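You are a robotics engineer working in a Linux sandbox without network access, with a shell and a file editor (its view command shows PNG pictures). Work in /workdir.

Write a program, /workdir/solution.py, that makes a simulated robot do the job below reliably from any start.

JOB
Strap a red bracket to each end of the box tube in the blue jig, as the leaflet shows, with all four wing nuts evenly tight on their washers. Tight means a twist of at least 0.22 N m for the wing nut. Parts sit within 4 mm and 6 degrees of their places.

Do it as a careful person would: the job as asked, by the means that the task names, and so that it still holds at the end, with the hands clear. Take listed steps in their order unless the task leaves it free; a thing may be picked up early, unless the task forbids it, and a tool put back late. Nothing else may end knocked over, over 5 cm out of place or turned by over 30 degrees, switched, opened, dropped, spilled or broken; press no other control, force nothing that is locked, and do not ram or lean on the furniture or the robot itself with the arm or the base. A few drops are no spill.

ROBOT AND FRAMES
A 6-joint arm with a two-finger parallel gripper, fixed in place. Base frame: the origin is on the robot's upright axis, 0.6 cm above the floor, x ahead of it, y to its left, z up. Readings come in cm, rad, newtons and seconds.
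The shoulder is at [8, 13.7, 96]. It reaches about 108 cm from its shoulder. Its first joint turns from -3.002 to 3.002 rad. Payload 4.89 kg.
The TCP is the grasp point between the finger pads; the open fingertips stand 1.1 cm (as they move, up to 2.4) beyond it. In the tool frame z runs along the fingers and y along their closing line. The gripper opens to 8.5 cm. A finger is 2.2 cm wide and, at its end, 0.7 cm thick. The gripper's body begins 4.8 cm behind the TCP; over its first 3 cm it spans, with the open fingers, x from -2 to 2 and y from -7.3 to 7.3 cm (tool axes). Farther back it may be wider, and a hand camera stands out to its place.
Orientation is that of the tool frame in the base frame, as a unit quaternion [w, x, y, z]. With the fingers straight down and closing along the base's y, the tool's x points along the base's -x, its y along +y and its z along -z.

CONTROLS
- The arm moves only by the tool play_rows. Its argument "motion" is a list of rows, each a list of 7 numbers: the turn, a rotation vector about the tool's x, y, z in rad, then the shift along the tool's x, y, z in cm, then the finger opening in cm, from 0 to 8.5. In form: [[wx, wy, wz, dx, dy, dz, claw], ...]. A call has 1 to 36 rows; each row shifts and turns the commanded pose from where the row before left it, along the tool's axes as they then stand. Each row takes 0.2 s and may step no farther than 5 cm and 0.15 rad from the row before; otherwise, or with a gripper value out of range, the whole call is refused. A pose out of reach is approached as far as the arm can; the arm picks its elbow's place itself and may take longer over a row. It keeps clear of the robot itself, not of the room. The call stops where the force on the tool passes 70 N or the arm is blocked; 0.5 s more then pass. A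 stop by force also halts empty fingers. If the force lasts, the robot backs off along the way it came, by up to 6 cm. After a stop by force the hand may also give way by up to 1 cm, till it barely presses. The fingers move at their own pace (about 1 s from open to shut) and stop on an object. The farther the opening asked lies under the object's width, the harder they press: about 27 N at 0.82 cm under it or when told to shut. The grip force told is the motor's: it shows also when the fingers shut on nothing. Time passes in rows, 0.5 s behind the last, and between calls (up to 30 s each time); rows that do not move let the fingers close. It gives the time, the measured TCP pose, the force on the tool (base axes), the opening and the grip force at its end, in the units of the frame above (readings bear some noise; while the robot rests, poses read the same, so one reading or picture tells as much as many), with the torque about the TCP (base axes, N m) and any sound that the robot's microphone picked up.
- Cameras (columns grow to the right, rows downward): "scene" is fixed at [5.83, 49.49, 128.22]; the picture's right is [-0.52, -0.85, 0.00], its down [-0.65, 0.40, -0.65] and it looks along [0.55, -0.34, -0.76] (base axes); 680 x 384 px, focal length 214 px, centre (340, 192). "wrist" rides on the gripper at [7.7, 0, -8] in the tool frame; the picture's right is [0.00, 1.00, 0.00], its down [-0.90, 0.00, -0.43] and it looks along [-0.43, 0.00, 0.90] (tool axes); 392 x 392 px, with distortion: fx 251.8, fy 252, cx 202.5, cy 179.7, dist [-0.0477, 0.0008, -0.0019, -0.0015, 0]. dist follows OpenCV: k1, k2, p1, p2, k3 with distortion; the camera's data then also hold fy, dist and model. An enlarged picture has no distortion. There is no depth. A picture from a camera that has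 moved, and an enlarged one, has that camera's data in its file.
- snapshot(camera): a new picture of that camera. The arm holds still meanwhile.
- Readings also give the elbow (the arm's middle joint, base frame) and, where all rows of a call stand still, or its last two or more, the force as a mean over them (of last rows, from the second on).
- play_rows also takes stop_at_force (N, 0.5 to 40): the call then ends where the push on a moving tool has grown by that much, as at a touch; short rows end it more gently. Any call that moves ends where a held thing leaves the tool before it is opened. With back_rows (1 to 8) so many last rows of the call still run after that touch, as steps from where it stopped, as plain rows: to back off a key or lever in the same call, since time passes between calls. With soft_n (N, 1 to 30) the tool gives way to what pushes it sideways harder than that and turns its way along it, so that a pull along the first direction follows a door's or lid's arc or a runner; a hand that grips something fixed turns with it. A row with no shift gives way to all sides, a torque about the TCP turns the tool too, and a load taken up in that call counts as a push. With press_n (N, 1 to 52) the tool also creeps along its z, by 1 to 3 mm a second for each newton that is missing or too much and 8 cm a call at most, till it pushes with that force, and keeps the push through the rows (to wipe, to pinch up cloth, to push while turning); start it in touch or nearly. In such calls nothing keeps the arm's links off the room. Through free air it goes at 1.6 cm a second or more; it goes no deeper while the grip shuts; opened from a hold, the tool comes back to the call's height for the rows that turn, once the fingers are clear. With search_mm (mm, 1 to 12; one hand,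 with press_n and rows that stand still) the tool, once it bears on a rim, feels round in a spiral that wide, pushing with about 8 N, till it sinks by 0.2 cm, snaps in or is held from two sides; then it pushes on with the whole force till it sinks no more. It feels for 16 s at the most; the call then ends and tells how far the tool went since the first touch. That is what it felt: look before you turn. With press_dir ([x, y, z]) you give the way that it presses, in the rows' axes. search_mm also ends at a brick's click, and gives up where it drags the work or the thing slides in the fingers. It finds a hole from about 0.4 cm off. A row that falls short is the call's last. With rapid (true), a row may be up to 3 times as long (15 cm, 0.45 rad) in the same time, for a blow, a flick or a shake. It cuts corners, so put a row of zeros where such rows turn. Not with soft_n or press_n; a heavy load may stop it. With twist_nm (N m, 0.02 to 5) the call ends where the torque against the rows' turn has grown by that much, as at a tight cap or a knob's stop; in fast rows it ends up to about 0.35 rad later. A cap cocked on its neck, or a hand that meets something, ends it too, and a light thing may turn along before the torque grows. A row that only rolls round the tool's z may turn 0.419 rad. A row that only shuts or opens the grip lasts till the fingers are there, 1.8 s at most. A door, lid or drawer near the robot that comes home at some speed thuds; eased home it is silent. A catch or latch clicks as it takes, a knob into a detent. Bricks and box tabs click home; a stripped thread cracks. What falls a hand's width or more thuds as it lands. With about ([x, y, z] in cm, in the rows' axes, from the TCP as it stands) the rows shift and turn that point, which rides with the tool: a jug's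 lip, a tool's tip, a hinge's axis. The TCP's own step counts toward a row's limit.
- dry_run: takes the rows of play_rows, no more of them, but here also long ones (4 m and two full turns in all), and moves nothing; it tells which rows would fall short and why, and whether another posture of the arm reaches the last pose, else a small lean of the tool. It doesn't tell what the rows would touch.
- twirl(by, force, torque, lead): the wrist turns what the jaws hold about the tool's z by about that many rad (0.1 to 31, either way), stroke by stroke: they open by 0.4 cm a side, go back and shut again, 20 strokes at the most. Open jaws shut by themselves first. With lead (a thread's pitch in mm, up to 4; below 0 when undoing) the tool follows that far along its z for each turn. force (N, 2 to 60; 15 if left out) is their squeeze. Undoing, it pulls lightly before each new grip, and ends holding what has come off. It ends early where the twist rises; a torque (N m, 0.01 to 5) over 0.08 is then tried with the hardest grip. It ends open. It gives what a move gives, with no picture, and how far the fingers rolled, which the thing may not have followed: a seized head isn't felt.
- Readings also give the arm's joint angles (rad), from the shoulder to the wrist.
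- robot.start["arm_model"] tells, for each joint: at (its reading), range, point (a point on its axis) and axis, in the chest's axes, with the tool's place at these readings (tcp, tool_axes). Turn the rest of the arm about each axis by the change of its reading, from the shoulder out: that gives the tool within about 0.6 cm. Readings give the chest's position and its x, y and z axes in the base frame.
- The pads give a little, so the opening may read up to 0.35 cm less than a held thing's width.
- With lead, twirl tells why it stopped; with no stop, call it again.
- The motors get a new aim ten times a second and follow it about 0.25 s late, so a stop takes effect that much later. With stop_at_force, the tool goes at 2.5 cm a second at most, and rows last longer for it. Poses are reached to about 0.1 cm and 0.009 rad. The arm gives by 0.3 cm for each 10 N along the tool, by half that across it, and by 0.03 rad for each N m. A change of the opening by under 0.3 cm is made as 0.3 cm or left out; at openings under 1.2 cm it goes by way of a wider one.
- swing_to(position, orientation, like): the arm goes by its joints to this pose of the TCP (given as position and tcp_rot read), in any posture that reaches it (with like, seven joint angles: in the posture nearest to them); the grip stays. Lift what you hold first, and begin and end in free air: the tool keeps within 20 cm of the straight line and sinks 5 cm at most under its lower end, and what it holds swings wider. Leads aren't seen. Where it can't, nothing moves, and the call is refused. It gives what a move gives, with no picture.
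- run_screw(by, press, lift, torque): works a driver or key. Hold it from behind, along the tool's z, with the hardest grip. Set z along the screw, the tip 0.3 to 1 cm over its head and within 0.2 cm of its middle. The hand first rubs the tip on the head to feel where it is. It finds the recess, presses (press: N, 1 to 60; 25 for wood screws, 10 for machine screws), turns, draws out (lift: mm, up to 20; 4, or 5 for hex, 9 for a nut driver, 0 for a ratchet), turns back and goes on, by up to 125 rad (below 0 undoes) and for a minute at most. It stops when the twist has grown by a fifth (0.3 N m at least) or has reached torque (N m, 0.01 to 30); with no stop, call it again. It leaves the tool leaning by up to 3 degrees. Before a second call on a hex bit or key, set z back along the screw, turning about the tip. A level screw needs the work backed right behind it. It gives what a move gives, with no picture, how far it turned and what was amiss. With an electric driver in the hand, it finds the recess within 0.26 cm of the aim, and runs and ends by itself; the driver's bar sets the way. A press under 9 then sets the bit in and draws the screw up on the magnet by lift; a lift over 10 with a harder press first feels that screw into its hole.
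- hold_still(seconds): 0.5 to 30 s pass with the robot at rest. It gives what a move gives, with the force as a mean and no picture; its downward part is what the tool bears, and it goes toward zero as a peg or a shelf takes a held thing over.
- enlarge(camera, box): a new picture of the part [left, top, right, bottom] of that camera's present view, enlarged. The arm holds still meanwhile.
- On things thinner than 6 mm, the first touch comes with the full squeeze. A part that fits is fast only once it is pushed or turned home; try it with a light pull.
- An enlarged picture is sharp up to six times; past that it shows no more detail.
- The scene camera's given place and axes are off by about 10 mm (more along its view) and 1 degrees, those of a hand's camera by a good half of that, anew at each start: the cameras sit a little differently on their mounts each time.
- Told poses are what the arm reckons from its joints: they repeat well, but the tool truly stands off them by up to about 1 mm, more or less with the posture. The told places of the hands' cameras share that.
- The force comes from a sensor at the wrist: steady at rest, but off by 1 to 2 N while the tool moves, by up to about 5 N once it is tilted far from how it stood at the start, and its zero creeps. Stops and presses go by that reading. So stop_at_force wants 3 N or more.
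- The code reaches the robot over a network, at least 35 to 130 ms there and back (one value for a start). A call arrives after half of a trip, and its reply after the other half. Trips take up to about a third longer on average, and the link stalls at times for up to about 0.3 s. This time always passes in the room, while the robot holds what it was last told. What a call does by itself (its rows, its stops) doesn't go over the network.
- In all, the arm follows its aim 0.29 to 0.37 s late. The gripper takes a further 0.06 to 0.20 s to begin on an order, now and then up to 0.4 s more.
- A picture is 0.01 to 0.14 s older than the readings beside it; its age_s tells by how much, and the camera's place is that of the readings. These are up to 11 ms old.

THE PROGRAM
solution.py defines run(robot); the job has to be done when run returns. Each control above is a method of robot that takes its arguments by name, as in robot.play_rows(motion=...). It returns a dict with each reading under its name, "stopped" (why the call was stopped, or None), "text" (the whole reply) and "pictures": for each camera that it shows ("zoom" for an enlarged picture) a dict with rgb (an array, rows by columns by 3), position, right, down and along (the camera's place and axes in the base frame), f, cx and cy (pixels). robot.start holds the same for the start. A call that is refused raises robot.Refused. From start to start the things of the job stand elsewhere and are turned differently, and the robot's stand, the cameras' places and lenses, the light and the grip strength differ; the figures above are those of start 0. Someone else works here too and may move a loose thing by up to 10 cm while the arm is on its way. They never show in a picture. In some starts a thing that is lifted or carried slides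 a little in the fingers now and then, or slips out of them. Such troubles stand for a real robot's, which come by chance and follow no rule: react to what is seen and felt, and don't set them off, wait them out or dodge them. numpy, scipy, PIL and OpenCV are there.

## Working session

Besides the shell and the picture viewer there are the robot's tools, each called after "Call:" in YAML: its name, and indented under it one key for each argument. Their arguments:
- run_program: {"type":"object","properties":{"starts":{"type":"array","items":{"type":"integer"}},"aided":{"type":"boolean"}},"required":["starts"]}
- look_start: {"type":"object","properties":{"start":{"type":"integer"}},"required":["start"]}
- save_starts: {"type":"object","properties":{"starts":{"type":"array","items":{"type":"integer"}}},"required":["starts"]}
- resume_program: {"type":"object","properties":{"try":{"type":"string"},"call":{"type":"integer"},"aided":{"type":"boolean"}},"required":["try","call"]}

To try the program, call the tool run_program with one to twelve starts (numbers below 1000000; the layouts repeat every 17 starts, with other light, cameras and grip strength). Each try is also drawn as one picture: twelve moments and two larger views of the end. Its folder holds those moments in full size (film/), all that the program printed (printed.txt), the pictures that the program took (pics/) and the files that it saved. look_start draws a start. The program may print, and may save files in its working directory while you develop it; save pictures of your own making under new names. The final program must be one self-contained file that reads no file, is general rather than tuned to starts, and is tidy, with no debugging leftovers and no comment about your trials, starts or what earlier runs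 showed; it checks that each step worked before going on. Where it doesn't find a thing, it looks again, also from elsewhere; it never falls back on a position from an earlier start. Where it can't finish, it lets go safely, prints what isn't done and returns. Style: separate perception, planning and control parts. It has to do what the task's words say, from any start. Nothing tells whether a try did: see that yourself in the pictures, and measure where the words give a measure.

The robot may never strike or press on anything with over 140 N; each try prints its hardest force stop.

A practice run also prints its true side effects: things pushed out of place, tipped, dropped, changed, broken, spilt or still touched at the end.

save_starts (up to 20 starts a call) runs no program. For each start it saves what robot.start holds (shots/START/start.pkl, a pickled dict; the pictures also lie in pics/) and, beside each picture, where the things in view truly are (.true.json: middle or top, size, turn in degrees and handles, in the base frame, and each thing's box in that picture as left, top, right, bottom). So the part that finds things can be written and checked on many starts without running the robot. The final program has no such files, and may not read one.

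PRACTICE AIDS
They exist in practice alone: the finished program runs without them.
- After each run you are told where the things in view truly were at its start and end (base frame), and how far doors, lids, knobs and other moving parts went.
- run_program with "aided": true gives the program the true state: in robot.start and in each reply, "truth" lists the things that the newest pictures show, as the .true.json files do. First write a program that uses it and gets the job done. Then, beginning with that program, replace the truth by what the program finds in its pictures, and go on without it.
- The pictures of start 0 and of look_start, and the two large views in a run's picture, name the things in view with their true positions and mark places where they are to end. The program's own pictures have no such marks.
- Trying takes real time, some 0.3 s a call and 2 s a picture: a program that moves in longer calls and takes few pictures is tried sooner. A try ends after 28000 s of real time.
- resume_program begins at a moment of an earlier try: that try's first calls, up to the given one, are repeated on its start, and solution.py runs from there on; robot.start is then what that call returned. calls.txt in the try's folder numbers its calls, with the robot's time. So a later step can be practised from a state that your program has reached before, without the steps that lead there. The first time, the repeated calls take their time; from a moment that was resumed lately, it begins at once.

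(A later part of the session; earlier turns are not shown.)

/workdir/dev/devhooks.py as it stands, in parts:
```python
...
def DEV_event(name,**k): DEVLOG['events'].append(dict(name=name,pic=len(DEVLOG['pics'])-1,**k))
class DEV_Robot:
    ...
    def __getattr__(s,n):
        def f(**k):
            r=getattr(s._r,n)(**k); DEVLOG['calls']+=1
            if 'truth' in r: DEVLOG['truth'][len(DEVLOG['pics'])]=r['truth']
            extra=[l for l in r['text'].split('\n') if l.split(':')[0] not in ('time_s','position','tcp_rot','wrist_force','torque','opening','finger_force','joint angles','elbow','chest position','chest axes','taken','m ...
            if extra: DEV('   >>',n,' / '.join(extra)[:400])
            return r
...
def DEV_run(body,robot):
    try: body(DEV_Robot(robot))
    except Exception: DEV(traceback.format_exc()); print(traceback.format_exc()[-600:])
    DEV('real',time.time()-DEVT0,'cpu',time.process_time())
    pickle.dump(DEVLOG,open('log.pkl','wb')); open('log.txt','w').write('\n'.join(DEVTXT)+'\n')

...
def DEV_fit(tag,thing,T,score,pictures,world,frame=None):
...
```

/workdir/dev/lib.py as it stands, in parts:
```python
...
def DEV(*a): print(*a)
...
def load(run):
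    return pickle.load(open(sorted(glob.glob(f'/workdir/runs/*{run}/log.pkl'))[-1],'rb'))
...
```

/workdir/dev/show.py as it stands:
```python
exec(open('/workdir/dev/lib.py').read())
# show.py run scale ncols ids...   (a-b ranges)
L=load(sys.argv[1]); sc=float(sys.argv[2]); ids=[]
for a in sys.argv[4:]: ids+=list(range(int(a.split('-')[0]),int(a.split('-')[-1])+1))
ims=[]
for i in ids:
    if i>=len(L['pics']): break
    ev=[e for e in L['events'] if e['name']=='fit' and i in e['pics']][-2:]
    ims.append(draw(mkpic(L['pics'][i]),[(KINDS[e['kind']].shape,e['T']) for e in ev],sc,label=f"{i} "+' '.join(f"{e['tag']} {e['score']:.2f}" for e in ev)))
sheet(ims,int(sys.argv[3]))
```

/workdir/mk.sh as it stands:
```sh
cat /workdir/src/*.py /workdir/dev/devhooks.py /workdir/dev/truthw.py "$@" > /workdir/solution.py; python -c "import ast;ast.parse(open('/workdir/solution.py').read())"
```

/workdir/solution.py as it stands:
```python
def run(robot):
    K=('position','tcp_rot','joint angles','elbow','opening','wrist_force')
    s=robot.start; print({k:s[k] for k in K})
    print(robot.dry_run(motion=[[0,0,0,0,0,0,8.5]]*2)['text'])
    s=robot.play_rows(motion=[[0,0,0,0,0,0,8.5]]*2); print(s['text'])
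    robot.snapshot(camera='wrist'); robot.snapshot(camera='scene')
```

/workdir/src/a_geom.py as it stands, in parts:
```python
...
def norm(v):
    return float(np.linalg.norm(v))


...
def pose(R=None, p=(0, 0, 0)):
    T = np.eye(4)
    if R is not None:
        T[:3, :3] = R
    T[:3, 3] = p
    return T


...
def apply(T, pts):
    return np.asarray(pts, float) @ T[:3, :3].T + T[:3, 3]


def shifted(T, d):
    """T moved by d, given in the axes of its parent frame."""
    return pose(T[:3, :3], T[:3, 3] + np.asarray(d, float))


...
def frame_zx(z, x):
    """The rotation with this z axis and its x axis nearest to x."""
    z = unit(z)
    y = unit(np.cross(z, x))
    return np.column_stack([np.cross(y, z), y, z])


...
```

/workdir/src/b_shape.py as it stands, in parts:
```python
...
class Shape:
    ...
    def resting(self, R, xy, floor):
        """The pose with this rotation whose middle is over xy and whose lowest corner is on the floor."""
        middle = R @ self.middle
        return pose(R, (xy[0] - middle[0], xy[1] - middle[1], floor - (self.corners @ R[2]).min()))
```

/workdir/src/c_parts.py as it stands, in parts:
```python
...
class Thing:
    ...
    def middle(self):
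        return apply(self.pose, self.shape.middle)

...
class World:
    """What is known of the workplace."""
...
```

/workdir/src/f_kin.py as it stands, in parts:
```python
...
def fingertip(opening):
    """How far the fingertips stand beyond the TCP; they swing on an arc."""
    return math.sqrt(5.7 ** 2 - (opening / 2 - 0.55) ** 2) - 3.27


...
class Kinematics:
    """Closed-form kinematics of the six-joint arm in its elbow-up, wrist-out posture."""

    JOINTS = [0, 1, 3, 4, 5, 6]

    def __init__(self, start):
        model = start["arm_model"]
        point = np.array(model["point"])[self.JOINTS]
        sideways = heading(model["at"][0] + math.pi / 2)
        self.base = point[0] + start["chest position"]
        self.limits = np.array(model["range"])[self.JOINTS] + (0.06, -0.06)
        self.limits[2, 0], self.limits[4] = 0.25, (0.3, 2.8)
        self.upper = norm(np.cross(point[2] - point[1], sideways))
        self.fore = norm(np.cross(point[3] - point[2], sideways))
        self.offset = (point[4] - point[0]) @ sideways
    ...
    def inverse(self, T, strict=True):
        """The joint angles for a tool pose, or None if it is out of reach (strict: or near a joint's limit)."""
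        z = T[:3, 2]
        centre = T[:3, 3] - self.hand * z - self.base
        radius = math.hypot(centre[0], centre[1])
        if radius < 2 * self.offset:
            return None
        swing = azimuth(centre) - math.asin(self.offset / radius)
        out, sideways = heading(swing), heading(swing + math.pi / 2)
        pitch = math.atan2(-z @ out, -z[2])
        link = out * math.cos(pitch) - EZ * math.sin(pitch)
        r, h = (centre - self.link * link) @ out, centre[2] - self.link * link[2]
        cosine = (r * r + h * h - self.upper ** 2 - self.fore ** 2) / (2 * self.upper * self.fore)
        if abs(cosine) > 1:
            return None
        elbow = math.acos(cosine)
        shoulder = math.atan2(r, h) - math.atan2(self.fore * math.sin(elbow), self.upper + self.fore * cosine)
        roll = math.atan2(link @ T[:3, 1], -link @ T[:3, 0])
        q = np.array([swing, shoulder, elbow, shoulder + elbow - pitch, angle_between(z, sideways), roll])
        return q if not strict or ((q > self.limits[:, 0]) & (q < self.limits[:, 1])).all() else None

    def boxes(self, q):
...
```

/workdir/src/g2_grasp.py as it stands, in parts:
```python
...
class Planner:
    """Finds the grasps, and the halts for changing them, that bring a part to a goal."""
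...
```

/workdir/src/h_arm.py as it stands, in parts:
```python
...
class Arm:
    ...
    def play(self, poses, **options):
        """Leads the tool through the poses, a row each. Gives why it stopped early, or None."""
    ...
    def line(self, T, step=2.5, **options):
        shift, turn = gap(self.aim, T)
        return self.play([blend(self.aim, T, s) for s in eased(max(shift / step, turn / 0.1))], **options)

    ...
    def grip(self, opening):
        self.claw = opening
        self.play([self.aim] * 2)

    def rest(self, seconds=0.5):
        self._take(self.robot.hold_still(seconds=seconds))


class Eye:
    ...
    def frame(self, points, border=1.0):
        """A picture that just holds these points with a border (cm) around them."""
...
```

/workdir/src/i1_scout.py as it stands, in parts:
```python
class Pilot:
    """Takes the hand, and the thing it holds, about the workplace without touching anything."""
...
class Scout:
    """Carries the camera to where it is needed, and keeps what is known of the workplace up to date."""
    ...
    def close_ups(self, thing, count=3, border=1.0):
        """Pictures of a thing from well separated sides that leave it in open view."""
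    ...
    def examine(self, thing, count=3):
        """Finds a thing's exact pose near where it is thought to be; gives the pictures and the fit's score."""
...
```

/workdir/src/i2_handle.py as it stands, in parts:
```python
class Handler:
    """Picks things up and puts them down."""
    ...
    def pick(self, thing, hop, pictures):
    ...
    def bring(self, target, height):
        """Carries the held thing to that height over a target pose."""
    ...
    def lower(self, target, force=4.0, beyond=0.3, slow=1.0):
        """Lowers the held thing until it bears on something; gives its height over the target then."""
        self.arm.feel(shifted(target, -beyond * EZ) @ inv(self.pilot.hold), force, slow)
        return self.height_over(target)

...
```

```bash
cd /workdir && python - <<'E'
import re
p='src/f_kin.py'; s=open(p).read()
s=s.replace('''    JOINTS = [0, 1, 3, 4, 5, 6]
''','''    JOINTS = [0, 1, 3, 4, 5, 6]
    # Balls (middle, radius) that enclose the hand with room to spare.
    BALLS = np.array([(0, 0, -20, 6.3), (0, 0, -13, 7), (0, 4, -6, 6), (0, -4, -6, 6), (0, 0, 0, 8), (8, 0, -9, 6)])
''')
s=s.replace('''        return q if not strict or ((q > self.limits[:, 0]) & (q < self.limits[:, 1])).all() else None
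''','''        if not strict:
            return q
        within = ((q > self.limits[:, 0]) & (q < self.limits[:, 1])).all()
        off_pedestal = min(r, centre @ out) > 30 or min(h, centre[2]) > 10
        return q if within and off_pedestal and self._off_forearm(T, out, shoulder, r * out + h * EZ) else None

    def _off_forearm(self, T, out, shoulder, wrist):
        """Whether the hand is well clear of the forearm; if it is not, the arm changes its posture unbidden."""
        elbow = self.upper * (math.sin(shoulder) * out + math.cos(shoulder) * EZ)
        along, balls = (wrist - elbow) / self.fore, apply(T, self.BALLS[:, :3]) - self.base - elbow
        apart = balls - np.minimum(balls @ along, self.fore)[:, None] * along
        return bool(((apart ** 2).sum(1) > (self.BALLS[:, 3] + 5.3) ** 2).all())
''')
s=s.replace("(strict: or near a joint's limit)","(strict: or cramped)")
open(p,'w').write(s)
E
cat > /tmp/t.py <<'E'
exec(open('/workdir/dev/lib.py').read())
st=pickle.load(open('shots/7/start.pkl','rb')); kin=Kinematics(st)
L=load('014_start7')
print([i for i,p in enumerate(L['pics']) if kin.inverse(p['tool']) is None])
for s in range(37):
    st=pickle.load(open(f'shots/{s}/start.pkl','rb')); w,x,y,z=st['tcp_rot']
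    q=Kinematics(st).inverse(pose(Rotation.from_quat([x,y,z,w]).as_matrix(),st['position']))
    if q is None: print(s,'bad start')
e=[e for e in L['events'] if e['name']=='fit'][-1]
import base64
p=L['pics'][-1]
S=dict(D=inv(p['told'])@p['camera'],jig=e['jig'],world=e['world'])
print([(n,apply(inv(e['jig']),T[:3,3]).round(2)) for n,T in e['world']])
open('dev/state.py','w').write('import base64\nDEVSTATE=pickle.loads(base64.b64decode(%r))\n'%base64.b64encode(pickle.dumps(S)))
E
python /tmp/t.py
cat > dev/resume.py <<'E'
def DEV_resume(robot):
    arm=Arm(robot); eye=Eye(arm); eye.correction=DEVSTATE['D']
    W=World(DEVSTATE['jig']); K={k.name:k for k in list(globals().values()) if isinstance(k,Kind)}
    W.things=[Thing(K[n],T) for n,T in DEVSTATE['world']]
    pilot=Pilot(arm,W); sc=Scout(pilot,eye)
    return arm,eye,W,pilot,sc,Handler(sc),Planner(arm.kin,W)
def run(robot): DEV_run(body,robot)
E
cat > dev/x7.py <<'E'
def body(robot):
    arm,eye,W,pilot,sc,H,P=DEV_resume(robot); J=W.jig
    W.things=[t for t in W.things if not (t.kind is WASHER and t.middle[2]<J[2,3]+3)]
    T=shifted(arm.pose,(0,0,14)); arm.line(T); T=pose(frame_zx(-EZ,-EX),T[:3,3]+(8,8,0)); arm.line(T)
    th=Thing(NUT,NUT.shape.resting(rot(EZ*rad(119)),(36.5,34.4),W.bench)); W.things.append(th)
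    bolts=[]
    for st in W.all(STRAP):
        sc.examine(st); bolts+=list(apply(st.pose,[(4.1,0,BOLT_TOP),(-4.1,0,BOLT_TOP)]))
    b=min(bolts,key=lambda b:norm(b[:2]-(37.4,50.7))); DEV('bolts',np.array(bolts),b)
    pics,s=sc.examine(th)
    G=[pose(frame_zx(-EZ,x),(0,0,0.5+fingertip(3.8))) for x in (EY,-EY)]
    G=min(G,key=lambda G:abs(arm.kin.inverse(th.pose@G,False)[5]))
    th.pose=pose(frame_zx(EZ,th.pose[:3,0]),[*th.pose[:2,3],W.bench])
    H.pick(th,Hop(G,3.8,None,True),pics)
    C=[pose(rot(EZ*a),b) for a in np.arange(0,6.28,.02)]
    T=min(C,key=lambda T:abs(arm.kin.inverse(T@G,False)[5]+2.85))
    H.bring(T,1.0); DEV('hold',pilot.hold,'pose',arm.pose,arm.reply['joint angles'],arm.text)
    eye.frame(np.array([b,b+3*EZ]))
    DEV_event('state',D=eye.correction,jig=J,world=[(t.kind.name,t.pose) for t in W.things],bolts=bolts,hold=pilot.hold,T=T); DEV('checkpoint')
E
sh mk.sh dev/state.py dev/resume.py dev/x7.py
```

```text
[124]
[('tube', array([ 0.05, -0.02,  3.23])), ('strap', array([-9.41, -0.03,  0.01])), ('bracket', array([9.27, 0.05, 6.54])), ('washer', array([-9.45,  4.  ,  6.67])), ('washer', array([-9.47, -4.14,  6.66])), ('strap', array([9.23, 0.03, 0.01])), ('bracket', array([-9.45, -0.04,  6.54])), ('washer', array([9.3 , 4.15, 6.67])), ('washer', array([ 8.69, -2.51,  0.24])), ('leaflet', array([ 2.19, 21.06, -0.8 ])), ('peg board', array([23.44,  2.59, -0.8 ])), ('batten board', array([-28.57,   1.56,  -0.8 ])), ('wing nut', array([ 21.81, -12.51,   0.04])), ('wing nut', array([ 25.29, -10.13,   0.04])), ('wing nut', array([26.01, 13.6 ,  0.04]))]
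```

Call:
resume_program:
  try: "014_start7"
  call: 389
  aided: true

```text
start 7: the program ran to its end; ended at 746 s after 33 calls; force stops 0; side effects: rail nut0 is still touched; picture: runs/017_start7/film.png
truly, at the start (base frame, cm): box tube middle [13.9, 79.9, 76.3], turned -157.0 degrees; black bolt strap middle [48.5, 64.3, 73.8], turned -34.0 degrees; red angle bracket middle [23.7, 68.6, 77.1], turned -109.0 degrees; large washer middle [66.4, 38.0, 75.6], turned -138.0 degrees; large washer middle [70.4, 33.5, 75.6], turned -138.0 degrees; black bolt strap middle [62.8, 51.3, 73.8], turned -35.0 degrees; red angle bracket middle [30.9, 66.3, 77.1], turned -109.0 degrees; large washer middle [70.0, 41.3, 75.6], turned -138.0 degrees; large washer middle [74.1, 36.9, 75.6], turned -138.0 degrees; wing nut middle [67.7, 29.8, 75.3], turned 5.0 degrees; wing nut middle [54.5, 24.4, 74.1], turned -125.0 degrees; wing nut middle [58.8, 22.6, 74.1], turned -45.0 degrees; wing nut middle [76.7, 40.6, 74.1], turned 85.0 degrees; square picket middle [69.5, 14.6, 84.0], turned -41.0 degrees; square picket middle [72.5, 18.0, 84.0], turned -41.0 degrees; peg board middle [66.5, 34.1, 74.6], turned -48.0 degrees
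truly, at the end (base frame, cm): box tube middle [47.3, 47.5, 77.3], turned -41.0 degrees; black bolt strap middle [40.1, 53.7, 77.8], turned 49.0 degrees; red angle bracket middle [54.4, 41.3, 78.7], turned 49.0 degrees; large washer middle [42.9, 56.8, 80.7], turned -75.0 degrees; large washer middle [37.4, 50.7, 80.7], turned -4.0 degrees; black bolt strap middle [54.2, 41.4, 77.8], turned 49.0 degrees; red angle bracket middle [39.9, 53.9, 78.7], turned -133.0 degrees; large washer middle [56.9, 44.5, 80.7], turned 6.0 degrees; wing nut middle [37.5, 50.8, 83.5], turned -61.0 degrees; wing nut middle [76.7, 40.6, 74.1], turned 85.0 degrees; batten board middle [26.7, 67.6, 76.0], turned -19.0 degrees; leaflet middle [66.5, 66.7, 88.0], turned -39.0 degrees; peg board middle [66.5, 34.1, 74.6], turned -48.0 degrees
```

```bash
cd /workdir && cat runs/017_start7/log.txt | cut -c1-200; tail -2 runs/017_start7/calls.txt; python dev/show.py 017_start7 1 4 6-13
```

```text
[2|10] examine strap 0.598
[2|10] examine strap 0.60 at [-9.37 -0.01  3.7 ] tilt 0.2 moved [0.05 0.03 0.02] [-0.   0.1  0. ] | truth-fit [ 0.04 -0.06 -0.01] tilt 0
[5|16] examine strap 0.609
[5|16] examine strap 0.61 at [9.31 0.01 3.67] tilt 0.2 moved [ 0.07 -0.02 -0.01] [ 0.  -0.1  0.6] | truth-fit [ 0.07 -0.04  0.02] tilt 0
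[5|16] bolts [[42.809 56.844 81.49 ]
 [37.389 50.691 81.477]
 [56.852 44.581 81.456]
 [51.519 38.352 81.452]] [37.389 50.691 81.477]
[8|22] examine wing nut 0.708
[8|22] recognise wing nut [(0.38, 0.71), (0.26, 0.42), (0.24, 0.71), (0.19, 0.32), (0.19, 0.3), (0.17, 0.35)]
[8|22] examine wing nut 0.71 at [  0.61 -16.98   0.22] tilt 0.2 moved [-0.06 -0.03  0.01] [ 0.   0.2 -0.2] | truth-fit [ 0.06  0.03 -0.03] tilt 0
[9|24] last look wing nut 0.71 at [  0.6  -16.94   0.21] tilt 0.0 moved [-0.01  0.04 -0.  ] [-0. -0.  0.] | truth-fit [ 0.07 -0.01 -0.02] tilt 0
[9|27] gripped 3.760 of 3.800 68.600 F [-0.4  0.4  0.2] off [-0.009 -0.043 -0.038]
[9|28] lifted 3.760 68.400 F [-0.5  0.4 -1.1]
[10|29] in hand wing nut 0.80 at [  0.68 -16.91   4.21] tilt 1.0 moved [-0.11  0.02  0.  ] [-0.1  1.1 -0.1] | truth-fit [ 0.04 -0.01  0.01] tilt 0
[11|31] in hand wing nut 0.80 at [-9.41 -4.08  9.39] tilt 0.5 moved [-0. -0.  0.] [-0.1 -0.7  0.1] | truth-fit [ 0.12 -0.01 -0.  ] tilt 1
[11|32] hold [[ 0.001  1.    -0.006 -0.101]
 [ 1.    -0.001 -0.002  0.016]
 [-0.002 -0.006 -1.     2.808]
 [ 0.     0.     0.     1.   ]] pose [[ 0.876  0.482 -0.007 37.46 ]
 [ 0.482 -0.876 -0.004 50.78 ]
 [-0.008 -0.    -1.    85.32 ]
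 [ 0.     0.     0.     1.   ]] [0.789, 0.44, 0.0, 1.817, 2.25, 1.567, -2.855] time_s: 746.0
position: [37.46, 50.78, 85.32]
tcp_rot: [0.001, 0.969, 0.249, -0.004]
wrist_force: [-0.2, 0.1, -0.4]
torque: [-0.02, -0.01, -0.01]
opening: 3.76
finger_force: 68.5
joint angles: [0.789, 0.44, 0.0, 1.817, 2.25, 1.567, -2.855]
elbow: [18.32, 13.31, 134.4]
joints allow a turn about the tool's z of: [5.934, -0.175]
chest position: [0.0, -0.01, 96.0]
chest axes: [[1.0, 0.0, 0.0], [0.0, 1.0, 0.0], [0.0, 0.0, 1.0]]
[12|33] checkpoint
[12|33] real 466.981 cpu 3.228
421 746.0 s play_rows
422 746.0 s enlarge
```

View /workdir/v/a.png

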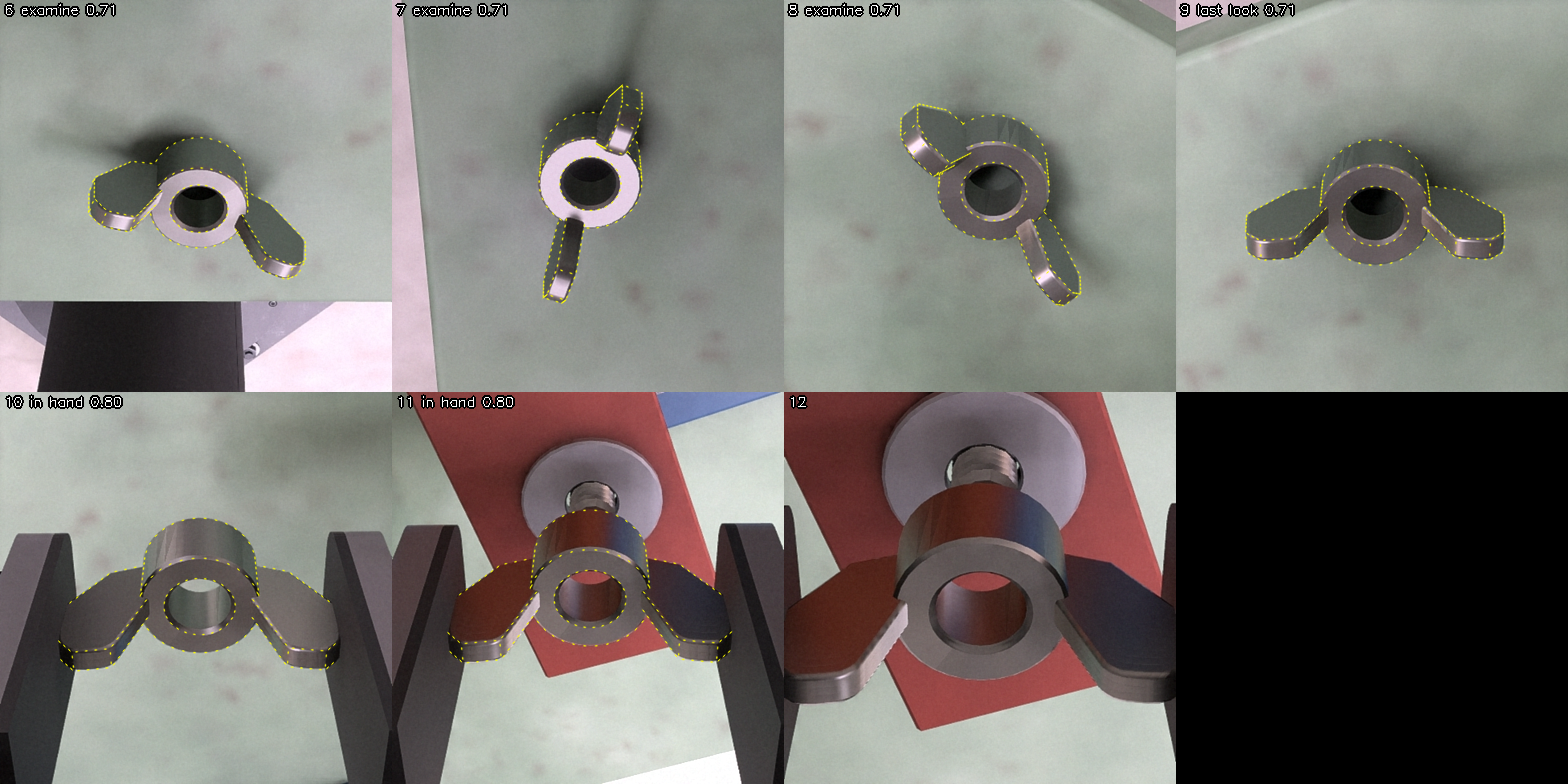

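```bash
cd /workdir && cat > dev/mkstate.py <<'E'
import pickle,sys,base64,glob
L=pickle.load(open(sorted(glob.glob(f'/workdir/runs/*{sys.argv[1]}/log.pkl'))[-1],'rb'))
S=[e for e in L['events'] if e['name']=='state'][int(sys.argv[2]) if len(sys.argv)>2 else -1]
print({k:S[k] for k in ('call','tag') if k in S})
open('/workdir/dev/state.py','w').write('import base64\nDEVSTATE=pickle.loads(base64.b64decode(%r))\n'%base64.b64encode(pickle.dumps(S)))
E
python dev/mkstate.py 017_start7
cat > dev/x8.py <<'E'
def body(robot):
    arm,eye,W,pilot,sc,H,P=DEV_resume(robot); J=W.jig; T=DEVSTATE['T']; pilot.hold=DEVSTATE['hold']; pilot.held=W.things[-1]; b=T[:3,3]
    def say(t):
        n=(arm.pose@pilot.hold)[:3,3]; DEV(t,'h',n[2]-J[2,3],'tcp',(arm.pose[:3,3]-b)[:2],'F',arm.force,'T',arm.torque,'q6',arm.reply['joint angles'][6],'o',arm.opening,arm.squeeze,arm.reply['time_s'])
    for c in (3.0,3.3,3.6): arm.grip(c); say(f'claw {c}')
    arm.grip(3.2)
    H.lower(T,beyond=.8,slow=1.6); say('touch')
    for st in range(12):
        for k in range(2):
            arm.play([arm.aim@pose(rot(EZ*math.pi/2*(i+1)/6)) for i in range(6)],press_n=5,twist_nm=0.15); say(f'stroke {st}.{k}')
            if arm.stopped: break
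        if st in (0,3) or arm.stopped: eye.frame(np.array([b-EZ,b+2*EZ]))
        if arm.stopped: break
        arm.grip(5.0); say('open'); arm.play([arm.aim@pose(rot(EZ*-math.pi*(i+1)/8)) for i in range(8)]); arm.grip(3.2); say('regrip')
    arm.grip(5); say('open'); eye.frame(np.array([b-EZ,b+2*EZ]))
E
sed -i "s/and not l.startswith('joints allow')/and not l.startswith('joints allow')/" dev/devhooks.py
sh mk.sh dev/state.py dev/resume.py dev/x8.py
```

```text
{}
```

Call:
resume_program:
  try: "017_start7"
  call: 422
  aided: true

```text
start 7: the program ran to its end; ended at 856 s after 57 calls; force stops 0; side effects: none; picture: runs/018_start7/film.png
truly, at the start (base frame, cm): box tube middle [13.9, 79.9, 76.3], turned -157.0 degrees; black bolt strap middle [48.5, 64.3, 73.8], turned -34.0 degrees; red angle bracket middle [23.7, 68.6, 77.1], turned -109.0 degrees; large washer middle [66.4, 38.0, 75.6], turned -138.0 degrees; large washer middle [70.4, 33.5, 75.6], turned -138.0 degrees; black bolt strap middle [62.8, 51.3, 73.8], turned -35.0 degrees; red angle bracket middle [30.9, 66.3, 77.1], turned -109.0 degrees; large washer middle [70.0, 41.3, 75.6], turned -138.0 degrees; large washer middle [74.1, 36.9, 75.6], turned -138.0 degrees; wing nut middle [67.7, 29.8, 75.3], turned 5.0 degrees; wing nut middle [54.5, 24.4, 74.1], turned -125.0 degrees; wing nut middle [58.8, 22.6, 74.1], turned -45.0 degrees; wing nut middle [76.7, 40.6, 74.1], turned 85.0 degrees; square picket middle [69.5, 14.6, 84.0], turned -41.0 degrees; square picket middle [72.5, 18.0, 84.0], turned -41.0 degrees; peg board middle [66.5, 34.1, 74.6], turned -48.0 degrees
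truly, at the end (base frame, cm): box tube middle [47.2, 47.5, 77.3], turned -42.0 degrees; black bolt strap middle [40.2, 53.7, 77.8], turned 47.0 degrees; red angle bracket middle [54.3, 41.2, 78.7], turned 48.0 degrees; large washer middle [43.1, 56.7, 80.8], turned -76.0 degrees; large washer middle [37.5, 50.7, 80.7], turned -5.0 degrees; black bolt strap middle [54.2, 41.4, 77.8], turned 49.0 degrees; red angle bracket middle [40.2, 53.9, 78.8], turned -133.0 degrees; large washer middle [56.9, 44.4, 80.7], turned 5.0 degrees; wing nut middle [37.4, 50.7, 81.8], turned -126.0 degrees; wing nut middle [54.5, 24.4, 74.1], turned -125.0 degrees; wing nut middle [58.8, 22.6, 74.1], turned -45.0 degrees; wing nut middle [76.7, 40.6, 74.1], turned 85.0 degrees; batten board middle [26.7, 67.6, 76.0], turned -19.0 degrees; leaflet middle [66.5, 66.7, 88.0], turned -39.0 degrees; peg board middle [66.5, 34.1, 74.6], turned -48.0 degrees
```

```bash
cd /workdir && cat runs/018_start7/log.txt | cut -c1-220
```

```text
[-1|2] claw 3.0 h 8.389 tcp [0.061 0.099] F [-0.4  0.1 -0.3] T [-0.01 -0.04  0.  ] q6 -2.855 o 3.760 42.600 747.300
[-1|3] claw 3.3 h 8.389 tcp [0.061 0.099] F [-0.3  0.  -0.1] T [ 0.01 -0.03  0.  ] q6 -2.855 o 3.760 29.200 748.500
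[-1|4] claw 3.6 h 8.399 tcp [0.061 0.099] F [-0.2  0.1  0.2] T [-0.07 -0.03 -0.01] q6 -2.855 o 3.650 0.100 750.300
[-1|5]    >> play_rows stopped in row 2: the held thing left the tool; the commanded pose is now the measured one
[-1|6] height 1.425 lateral [-0.024  0.048] F [-0.7  0.7  0.8] [-0.08 -0.12 -0.01] 3.190
[-1|6] touch h 8.798 tcp [0.111 0.119] F [-0.7  0.7  0.8] T [-0.08 -0.12 -0.01] q6 -2.855 o 3.190 0.000 753.400
[-1|7] stroke 0.0 h 8.728 tcp [0.181 0.099] F [-0.1 -2.   4.6] T [-0.16  0.    0.01] q6 -1.288 o 3.250 0.700 755.300
[-1|8] stroke 0.1 h 8.458 tcp [0.081 0.129] F [-0.6  0.2 -0.6] T [-0.02 -0.08 -0.02] q6 0.283 o 3.190 0.000 757.300
[0|10] open h 8.468 tcp [0.101 0.129] F [-0.3  0.3 -0.3] T [-0.04 -0.04 -0.02] q6 0.283 o 5.000 0.100 758.900
[0|12] regrip h 8.458 tcp [0.091 0.139] F [-0.4  0.6  0. ] T [-0.08 -0.05  0.  ] q6 -2.857 o 3.190 0.100 762.900
[0|13] stroke 1.0 h 7.288 tcp [0.121 0.119] F [-0.6 -1.4  0.9] T [-0.11  0.01  0.04] q6 -1.286 o 3.250 0.500 764.800
[0|14] stroke 1.1 h 6.508 tcp [0.161 0.189] F [0.9 0.4 0.5] T [-0.04 -0.06  0.02] q6 0.281 o 3.250 1.000 766.800
[0|15] open h 6.508 tcp [0.081 0.139] F [-0.2  0.6 -0.2] T [-0.07 -0.02  0.  ] q6 0.283 o 5.040 0.100 768.400
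[0|17] regrip h 6.498 tcp [0.081 0.129] F [ 0.  -0.8 -0.3] T [-0.07 -0.11  0.03] q6 -2.861 o 3.330 3.000 772.400
[0|18] stroke 2.0 h 6.068 tcp [0.051 0.099] F [-2.7 -0.5  2.4] T [-0.05 -0.06  0.04] q6 -1.288 o 3.250 1.600 774.400
[0|19] stroke 2.1 h 6.058 tcp [0.241 0.169] F [2.  0.8 3.6] T [-0.1  -0.09  0.05] q6 0.278 o 3.250 1.600 776.700
[0|20] open h 6.078 tcp [0.241 0.179] F [-0.5  0.3  0. ] T [-0.05 -0.06 -0.02] q6 0.281 o 5.040 0.000 778.700
[0|22]    >> play_rows stopped in row 2: the held thing left the tool; the commanded pose is now the measured one
[0|22] regrip h 6.068 tcp [0.121 0.209] F [-0.4  0.5  0. ] T [-0.08 -0.11 -0.02] q6 -2.857 o 3.040 0.300 783.500
[0|23] stroke 3.0 h 6.058 tcp [0.091 0.129] F [-2.9 -1.3  5.2] T [-0.12 -0.06  0.06] q6 -1.283 o 3.040 0.900 786.300
[0|24] stroke 3.1 h 6.078 tcp [0.101 0.169] F [ 0.3 -0.2  4.5] T [-0.02 -0.04  0.08] q6 0.288 o 3.080 1.900 788.300
[1|26] open h 6.088 tcp [0.111 0.169] F [-0.2  0.4 -0.8] T [-0.05 -0.04 -0.01] q6 0.290 o 5.040 0.000 790.400
[1|28] regrip h 6.068 tcp [0.101 0.199] F [-0.8 -0.2  3.4] T [-0.07 -0.03 -0.01] q6 -2.857 o 3.150 0.100 794.400
[1|29] stroke 4.0 h 6.068 tcp [0.111 0.169] F [-0.7 -0.6  5. ] T [-0.02 -0.07  0.07] q6 -1.290 o 3.150 0.800 797.100
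[1|30] stroke 4.1 h 6.058 tcp [0.141 0.169] F [-0.9 -0.6  6.6] T [-0.04 -0.08  0.1 ] q6 0.281 o 3.190 1.300 799.100
[1|31] open h 6.078 tcp [0.141 0.159] F [-0.8  0.5 -0.4] T [-0.06 -0.11 -0.01] q6 0.283 o 4.960 0.100 801.100
[1|33] regrip h 6.078 tcp [0.151 0.249] F [-0.7  0.6  4.3] T [-0.13 -0.06  0.02] q6 -2.859 o 3.190 0.000 805.000
[1|34] stroke 5.0 h 6.057 tcp [0.141 0.139] F [-0.4 -2.   4.6] T [-0.1  -0.04  0.09] q6 -1.290 o 3.190 0.700 808.000
[1|35] stroke 5.1 h 6.058 tcp [0.141 0.159] F [-0.6 -0.6  4.9] T [-0.02 -0.02  0.07] q6 0.283 o 3.190 1.900 810.100
[1|36] open h 6.068 tcp [0.151 0.159] F [-0.5  0.2 -0.7] T [-0.03 -0.06 -0.01] q6 0.286 o 5.000 0.100 812.100
[1|38] regrip h 6.048 tcp [0.141 0.259] F [-0.9  0.8  4.1] T [-0.06 -0.06  0.  ] q6 -2.854 o 3.190 0.000 820.500
[1|39] stroke 6.0 h 6.048 tcp [0.081 0.169] F [-0.7 -2.4  4.6] T [-0.01  0.01  0.09] q6 -1.292 o 3.190 1.200 823.200
[1|40] stroke 6.1 h 6.048 tcp [0.121 0.179] F [ 0.9 -0.7  4.4] T [-0.03 -0.06  0.08] q6 0.286 o 3.190 1.900 825.200
[1|41] open h 6.058 tcp [0.131 0.169] F [-0.8  0.5 -0.3] T [-0.06 -0.12 -0.01] q6 0.288 o 5.000 0.000 827.200
[1|43] regrip h 6.057 tcp [0.161 0.179] F [-0.8 -0.8  4.3] T [-0.05 -0.07 -0.02] q6 -2.859 o 3.190 0.000 831.100
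[1|44] stroke 7.0 h 6.048 tcp [0.081 0.189] F [-1.  -1.6  6.8] T [ 0.   -0.01  0.11] q6 -1.286 o 3.250 0.800 834.300
[1|45] stroke 7.1 h 6.068 tcp [0.191 0.209] F [ 0.8 -0.2  4.4] T [-0.08  0.    0.06] q6 0.279 o 3.250 1.400 836.200
[1|46] open h 6.078 tcp [0.201 0.209] F [-0.4  0.4 -0.2] T [-0.06 -0.05 -0.01] q6 0.283 o 5.040 0.000 838.200
[1|48] regrip h 6.028 tcp [0.121 0.159] F [-1.3 -2.1  4.6] T [-0.09 -0.08  0.02] q6 -2.855 o 3.330 3.900 842.500
[1|49] stroke 8.0 h 6.038 tcp [0.081 0.199] F [-3.2 -1.1  4.7] T [-0.02 -0.02  0.07] q6 -1.288 o 3.250 1.300 845.300
[1|50] stroke 8.1 h 6.018 tcp [0.171 0.209] F [-0.3 -0.4  4.3] T [-0.02 -0.02  0.1 ] q6 0.279 o 3.290 1.500 847.300
[1|51] open h 6.058 tcp [0.181 0.189] F [-0.5  0.5 -0.6] T [-0.06 -0.05  0.  ] q6 0.283 o 5.040 0.000 849.300
[1|53] regrip h 6.038 tcp [0.131 0.209] F [-1.  -1.   3.9] T [ 0.04 -0.04  0.  ] q6 -2.859 o 3.080 0.600 853.500
[1|54]    >> play_rows stopped in row 3: the torque grew by the amount asked; the commanded pose is now the measured one
[1|54] stroke 9.0 h 6.057 tcp [0.131 0.219] F [-0.1  0.   0.2] T [ 0.01 -0.13 -0.01] q6 -2.602 o 3.080 0.000 854.600
[2|56] open h 6.047 tcp [0.121 0.219] F [-0.4  0.5 -0.4] T [-0.07 -0.04  0.  ] q6 -2.623 o 5.000 0.100 856.300
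[3|57] real 299.540 cpu 0.695
```

```bash
cd /workdir && sed -i '/for c in (3.0,3.3,3.6)/d; s/^    arm.grip(3.2)$/    arm.claw=2.9/; s/arm.grip(3.2)/arm.grip(2.9)/' dev/x8.py && sh mk.sh dev/state.py dev/resume.py dev/x8.py
```

```text
(no output)
```

Call:
resume_program:
  try: "017_start7"
  call: 422
  aided: true

```text
start 7: the program ran to its end; ended at 816 s after 39 calls; force stops 0; side effects: none; picture: runs/019_start7/film.png
truly, at the start (base frame, cm): box tube middle [13.9, 79.9, 76.3], turned -157.0 degrees; black bolt strap middle [48.5, 64.3, 73.8], turned -34.0 degrees; red angle bracket middle [23.7, 68.6, 77.1], turned -109.0 degrees; large washer middle [66.4, 38.0, 75.6], turned -138.0 degrees; large washer middle [70.4, 33.5, 75.6], turned -138.0 degrees; black bolt strap middle [62.8, 51.3, 73.8], turned -35.0 degrees; red angle bracket middle [30.9, 66.3, 77.1], turned -109.0 degrees; large washer middle [70.0, 41.3, 75.6], turned -138.0 degrees; large washer middle [74.1, 36.9, 75.6], turned -138.0 degrees; wing nut middle [67.7, 29.8, 75.3], turned 5.0 degrees; wing nut middle [54.5, 24.4, 74.1], turned -125.0 degrees; wing nut middle [58.8, 22.6, 74.1], turned -45.0 degrees; wing nut middle [76.7, 40.6, 74.1], turned 85.0 degrees; square picket middle [69.5, 14.6, 84.0], turned -41.0 degrees; square picket middle [72.5, 18.0, 84.0], turned -41.0 degrees; peg board middle [66.5, 34.1, 74.6], turned -48.0 degrees
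truly, at the end (base frame, cm): box tube middle [47.3, 47.5, 77.3], turned -41.0 degrees; black bolt strap middle [40.2, 53.7, 77.8], turned 47.0 degrees; red angle bracket middle [54.4, 41.3, 78.7], turned 49.0 degrees; large washer middle [43.0, 56.7, 80.7], turned -72.0 degrees; large washer middle [37.4, 50.8, 80.7], turned -5.0 degrees; black bolt strap middle [54.2, 41.4, 77.8], turned 49.0 degrees; red angle bracket middle [40.0, 53.9, 78.7], turned -133.0 degrees; large washer middle [56.9, 44.5, 80.7], turned 6.0 degrees; wing nut middle [37.4, 50.7, 82.0], turned -103.0 degrees; wing nut middle [54.5, 24.4, 74.1], turned -125.0 degrees; wing nut middle [58.8, 22.6, 74.1], turned -45.0 degrees; wing nut middle [76.7, 40.6, 74.1], turned 85.0 degrees; batten board middle [26.7, 67.6, 76.0], turned -19.0 degrees; leaflet middle [66.5, 66.7, 88.0], turned -39.0 degrees; peg board middle [66.5, 34.1, 74.6], turned -48.0 degrees
```

```bash
cd /workdir && cat runs/019_start7/log.txt | grep -v "open h"| cut -c1-220
```

```text
[-1|3] height -0.015 lateral [ 0.014 -0.008] F [-0.2  0.7  0.4] [-0.07 -0.03 -0.01] 3.760
[-1|3] touch h 7.358 tcp [0.091 0.049] F [-0.2  0.7  0.4] T [-0.07 -0.03 -0.01] q6 -2.862 o 3.760 69.300 750.400
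[-1|4] stroke 0.0 h 7.337 tcp [ 0.061 -0.001] F [-0.9 -3.   4.7] T [-0.18 -0.06  0.01] q6 -1.286 o 3.760 69.300 752.300
[-1|5] stroke 0.1 h 7.217 tcp [0.001 0.039] F [-4.  -2.   5.3] T [-0.17  0.12  0.03] q6 0.278 o 3.760 68.900 754.300
[0|9] regrip h 7.058 tcp [0.061 0.089] F [-0.5  0.5 -0.6] T [-0.09 -0.06 -0.01] q6 -2.864 o 3.760 52.500 760.400
[0|10] stroke 1.0 h 7.008 tcp [ 0.051 -0.011] F [-3.7 -2.7  4.6] T [ 0.07 -0.24  0.02] q6 -1.293 o 3.760 52.700 762.400
[0|11] stroke 1.1 h 6.987 tcp [-0.029 -0.001] F [-3.7 -1.9  4.8] T [-0.02 -0.08  0.02] q6 0.276 o 3.760 52.900 764.300
[0|14] regrip h 6.788 tcp [0.061 0.109] F [-0.7  0.4 -0.2] T [-0.05 -0.12 -0.02] q6 -2.862 o 3.760 52.200 770.500
[0|15] stroke 2.0 h 6.748 tcp [ 0.061 -0.021] F [-3.4 -3.   4.5] T [ 0.01 -0.25  0.03] q6 -1.295 o 3.760 51.900 772.400
[0|16] stroke 2.1 h 6.737 tcp [-0.059  0.009] F [-5.9 -2.9  5.3] T [-0.09 -0.03  0.02] q6 0.278 o 3.760 52.000 774.400
[0|19] regrip h 6.538 tcp [0.081 0.109] F [-0.4  0.3  0.2] T [-0.03 -0.06 -0.02] q6 -2.861 o 3.760 52.100 781.200
[0|20] stroke 3.0 h 6.528 tcp [ 0.031 -0.011] F [-3.2 -5.4  4.6] T [ 0.03 -0.28  0.  ] q6 -1.292 o 3.760 52.200 783.200
[0|21] stroke 3.1 h 6.487 tcp [-0.089  0.029] F [-6.  -4.1  5.8] T [0.06 0.05 0.02] q6 0.279 o 3.760 52.700 785.400
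[1|25] regrip h 6.318 tcp [0.081 0.119] F [-0.3  0.2  0. ] T [-0.05 -0.04 -0.02] q6 -2.861 o 3.720 52.000 791.600
[1|26] stroke 4.0 h 6.288 tcp [ 0.071 -0.031] F [-3.3 -3.7  4.9] T [ 0.05 -0.22  0.04] q6 -1.297 o 3.720 52.400 793.600
[1|27] stroke 4.1 h 6.257 tcp [-0.069 -0.001] F [-6.  -3.6  5.5] T [-0.04  0.    0.02] q6 0.276 o 3.720 52.300 795.600
[1|30] regrip h 6.109 tcp [0.091 0.099] F [-0.5  0.1 -0.1] T [-0.04 -0.07 -0.01] q6 -2.861 o 3.720 52.100 802.500
[1|31] stroke 5.0 h 6.058 tcp [ 0.051 -0.001] F [-3.2 -3.4  5.5] T [ 0.04 -0.04  0.02] q6 -1.293 o 3.720 52.800 804.500
[1|32] stroke 5.1 h 6.037 tcp [-0.069 -0.001] F [-5.8 -4.   5.8] T [ 0.   -0.03  0.03] q6 0.278 o 3.720 53.200 806.600
[1|35] regrip h 6.048 tcp [0.111 0.119] F [-1.4  1.   4.6] T [ 0.04  0.04 -0.03] q6 -2.866 o 3.720 52.000 812.700
[1|36]    >> play_rows stopped in row 5: the torque grew by the amount asked; the commanded pose is now the measured one
[1|36] stroke 6.0 h 6.028 tcp [0.051 0.059] F [-0.3  0.2  0. ] T [-0.02 -0.05 -0.05] q6 -2.112 o 3.720 52.300 814.300
[3|39] real 117.304 cpu 0.567
```

```bash
cd /workdir
cat > dev/x8.py <<'E'
def body(robot):
    arm,eye,W,pilot,sc,H,P=DEV_resume(robot); J=W.jig; T=DEVSTATE['T']; pilot.hold=DEVSTATE['hold']; pilot.held=W.things[-1]; b=T[:3,3]; th=pilot.held
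    def say(t):
        n=(arm.pose@pilot.hold)[:3,3]; DEV(t,'h',n[2]-J[2,3],'tcp',(arm.pose[:3,3]-b)[:2],'F',arm.force,'T',arm.torque,'q6',arm.reply['joint angles'][6],'o',arm.opening,arm.reply['time_s'])
    arm.claw=2.9
    H.lower(T,beyond=.8,slow=1.6); say('touch'); A=arm.pose
    arm.play([arm.aim@pose(rot(EZ*math.pi*(i+1)/12)) for i in range(12)],press_n=5,twist_nm=0.15); say(f'first')
    A=pose(frame_zx(-EZ,A[:3,0]),[*(A[:2,3]+arm.pose[:2,3])/2,A[2,3]-.3])
    for st in range(14):
        arm.grip(5.0); arm.aim=arm.pose; arm.play([A@pose(rot(EZ*math.pi*(7-i)/8)) for i in range(8)]+[A]); arm.grip(2.9); say('regrip')
        arm.play([arm.aim@pose(rot(EZ*math.pi*(i+1)/16)) for i in range(16)],twist_nm=0.1); say(f'stroke {st}')
        if arm.stopped: break
    pilot.held=None
    for k in range(30):
        arm.aim=arm.pose; arm.play([arm.aim@pose(rot(EZ*.05))]*3); say('step')
        if abs(arm.torque[2])>.42: break
    for k in range(3): arm.rest(1); say('rest')
    print(arm.text)
    arm.grip(5); say('open'); arm.grip(2.9); say('regrip')
    for k in range(10):
        arm.aim=arm.pose; arm.play([arm.aim@pose(rot(EZ*.02))]*3); say('step')
        if abs(arm.torque[2])>.42: break
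    arm.grip(5); say('open'); th.pose=pose(frame_zx(EZ,arm.pose[:3,1]),b-.6*EZ); arm.line(shifted(arm.pose,4*EZ))
    pics=sc.close_ups(th); T,s=fit(th.shape,th.pose,pics); DEV_fit('seated',th,T,s,pics,W); DEV(T[2,3]-J[2,3])
E
sh mk.sh dev/state.py dev/resume.py dev/x8.py
```

```text
(no output)
```

Call:
resume_program:
  try: "017_start7"
  call: 422
  aided: true

```text
start 7: the program ran to its end; ended at 867 s after 70 calls; force stops 0; side effects: none; picture: runs/020_start7/film.png
truly, at the start (base frame, cm): box tube middle [13.9, 79.9, 76.3], turned -157.0 degrees; black bolt strap middle [48.5, 64.3, 73.8], turned -34.0 degrees; red angle bracket middle [23.7, 68.6, 77.1], turned -109.0 degrees; large washer middle [66.4, 38.0, 75.6], turned -138.0 degrees; large washer middle [70.4, 33.5, 75.6], turned -138.0 degrees; black bolt strap middle [62.8, 51.3, 73.8], turned -35.0 degrees; red angle bracket middle [30.9, 66.3, 77.1], turned -109.0 degrees; large washer middle [70.0, 41.3, 75.6], turned -138.0 degrees; large washer middle [74.1, 36.9, 75.6], turned -138.0 degrees; wing nut middle [67.7, 29.8, 75.3], turned 5.0 degrees; wing nut middle [54.5, 24.4, 74.1], turned -125.0 degrees; wing nut middle [58.8, 22.6, 74.1], turned -45.0 degrees; wing nut middle [76.7, 40.6, 74.1], turned 85.0 degrees; square picket middle [69.5, 14.6, 84.0], turned -41.0 degrees; square picket middle [72.5, 18.0, 84.0], turned -41.0 degrees; peg board middle [66.5, 34.1, 74.6], turned -48.0 degrees
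truly, at the end (base frame, cm): box tube middle [47.2, 47.5, 77.3], turned -41.0 degrees; black bolt strap middle [40.3, 53.7, 77.8], turned 48.0 degrees; red angle bracket middle [54.4, 41.2, 78.7], turned 49.0 degrees; large washer middle [43.0, 56.8, 80.7], turned -71.0 degrees; large washer middle [37.5, 50.7, 80.7], turned -4.0 degrees; red angle bracket middle [40.0, 53.8, 78.7], turned -132.0 degrees; large washer middle [56.8, 44.5, 80.7], turned 6.0 degrees; wing nut middle [37.5, 50.6, 82.2], turned -31.0 degrees; wing nut middle [54.5, 24.4, 74.1], turned -125.0 degrees; wing nut middle [76.7, 40.6, 74.1], turned 85.0 degrees; batten board middle [26.7, 67.6, 76.0], turned -19.0 degrees; leaflet middle [66.5, 66.7, 88.0], turned -39.0 degrees; peg board middle [66.5, 34.1, 74.6], turned -48.0 degrees
time_s: 834.5
position: [37.36, 50.37, 84.1]
tcp_rot: [-0.008, -0.589, 0.808, -0.006]
wrist_force: [-12.5, -12.1, 7.1]
mean force: [-12.59, -12.06, 7.17]
torque: [-0.14, 0.35, 0.06]
opening: 3.76
finger_force: 53.0
joint angles: [0.791, 0.457, 0.0, 1.829, 2.269, 1.58, -0.469]
elbow: [18.7, 13.78, 134.13]
chest position: [-0.03, -0.05, 96.0]
chest axes: [[1.0, 0.0, 0.0004], [0.0, 1.0, 0.0004], [-0.0004, -0.0004, 1.0]]
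```

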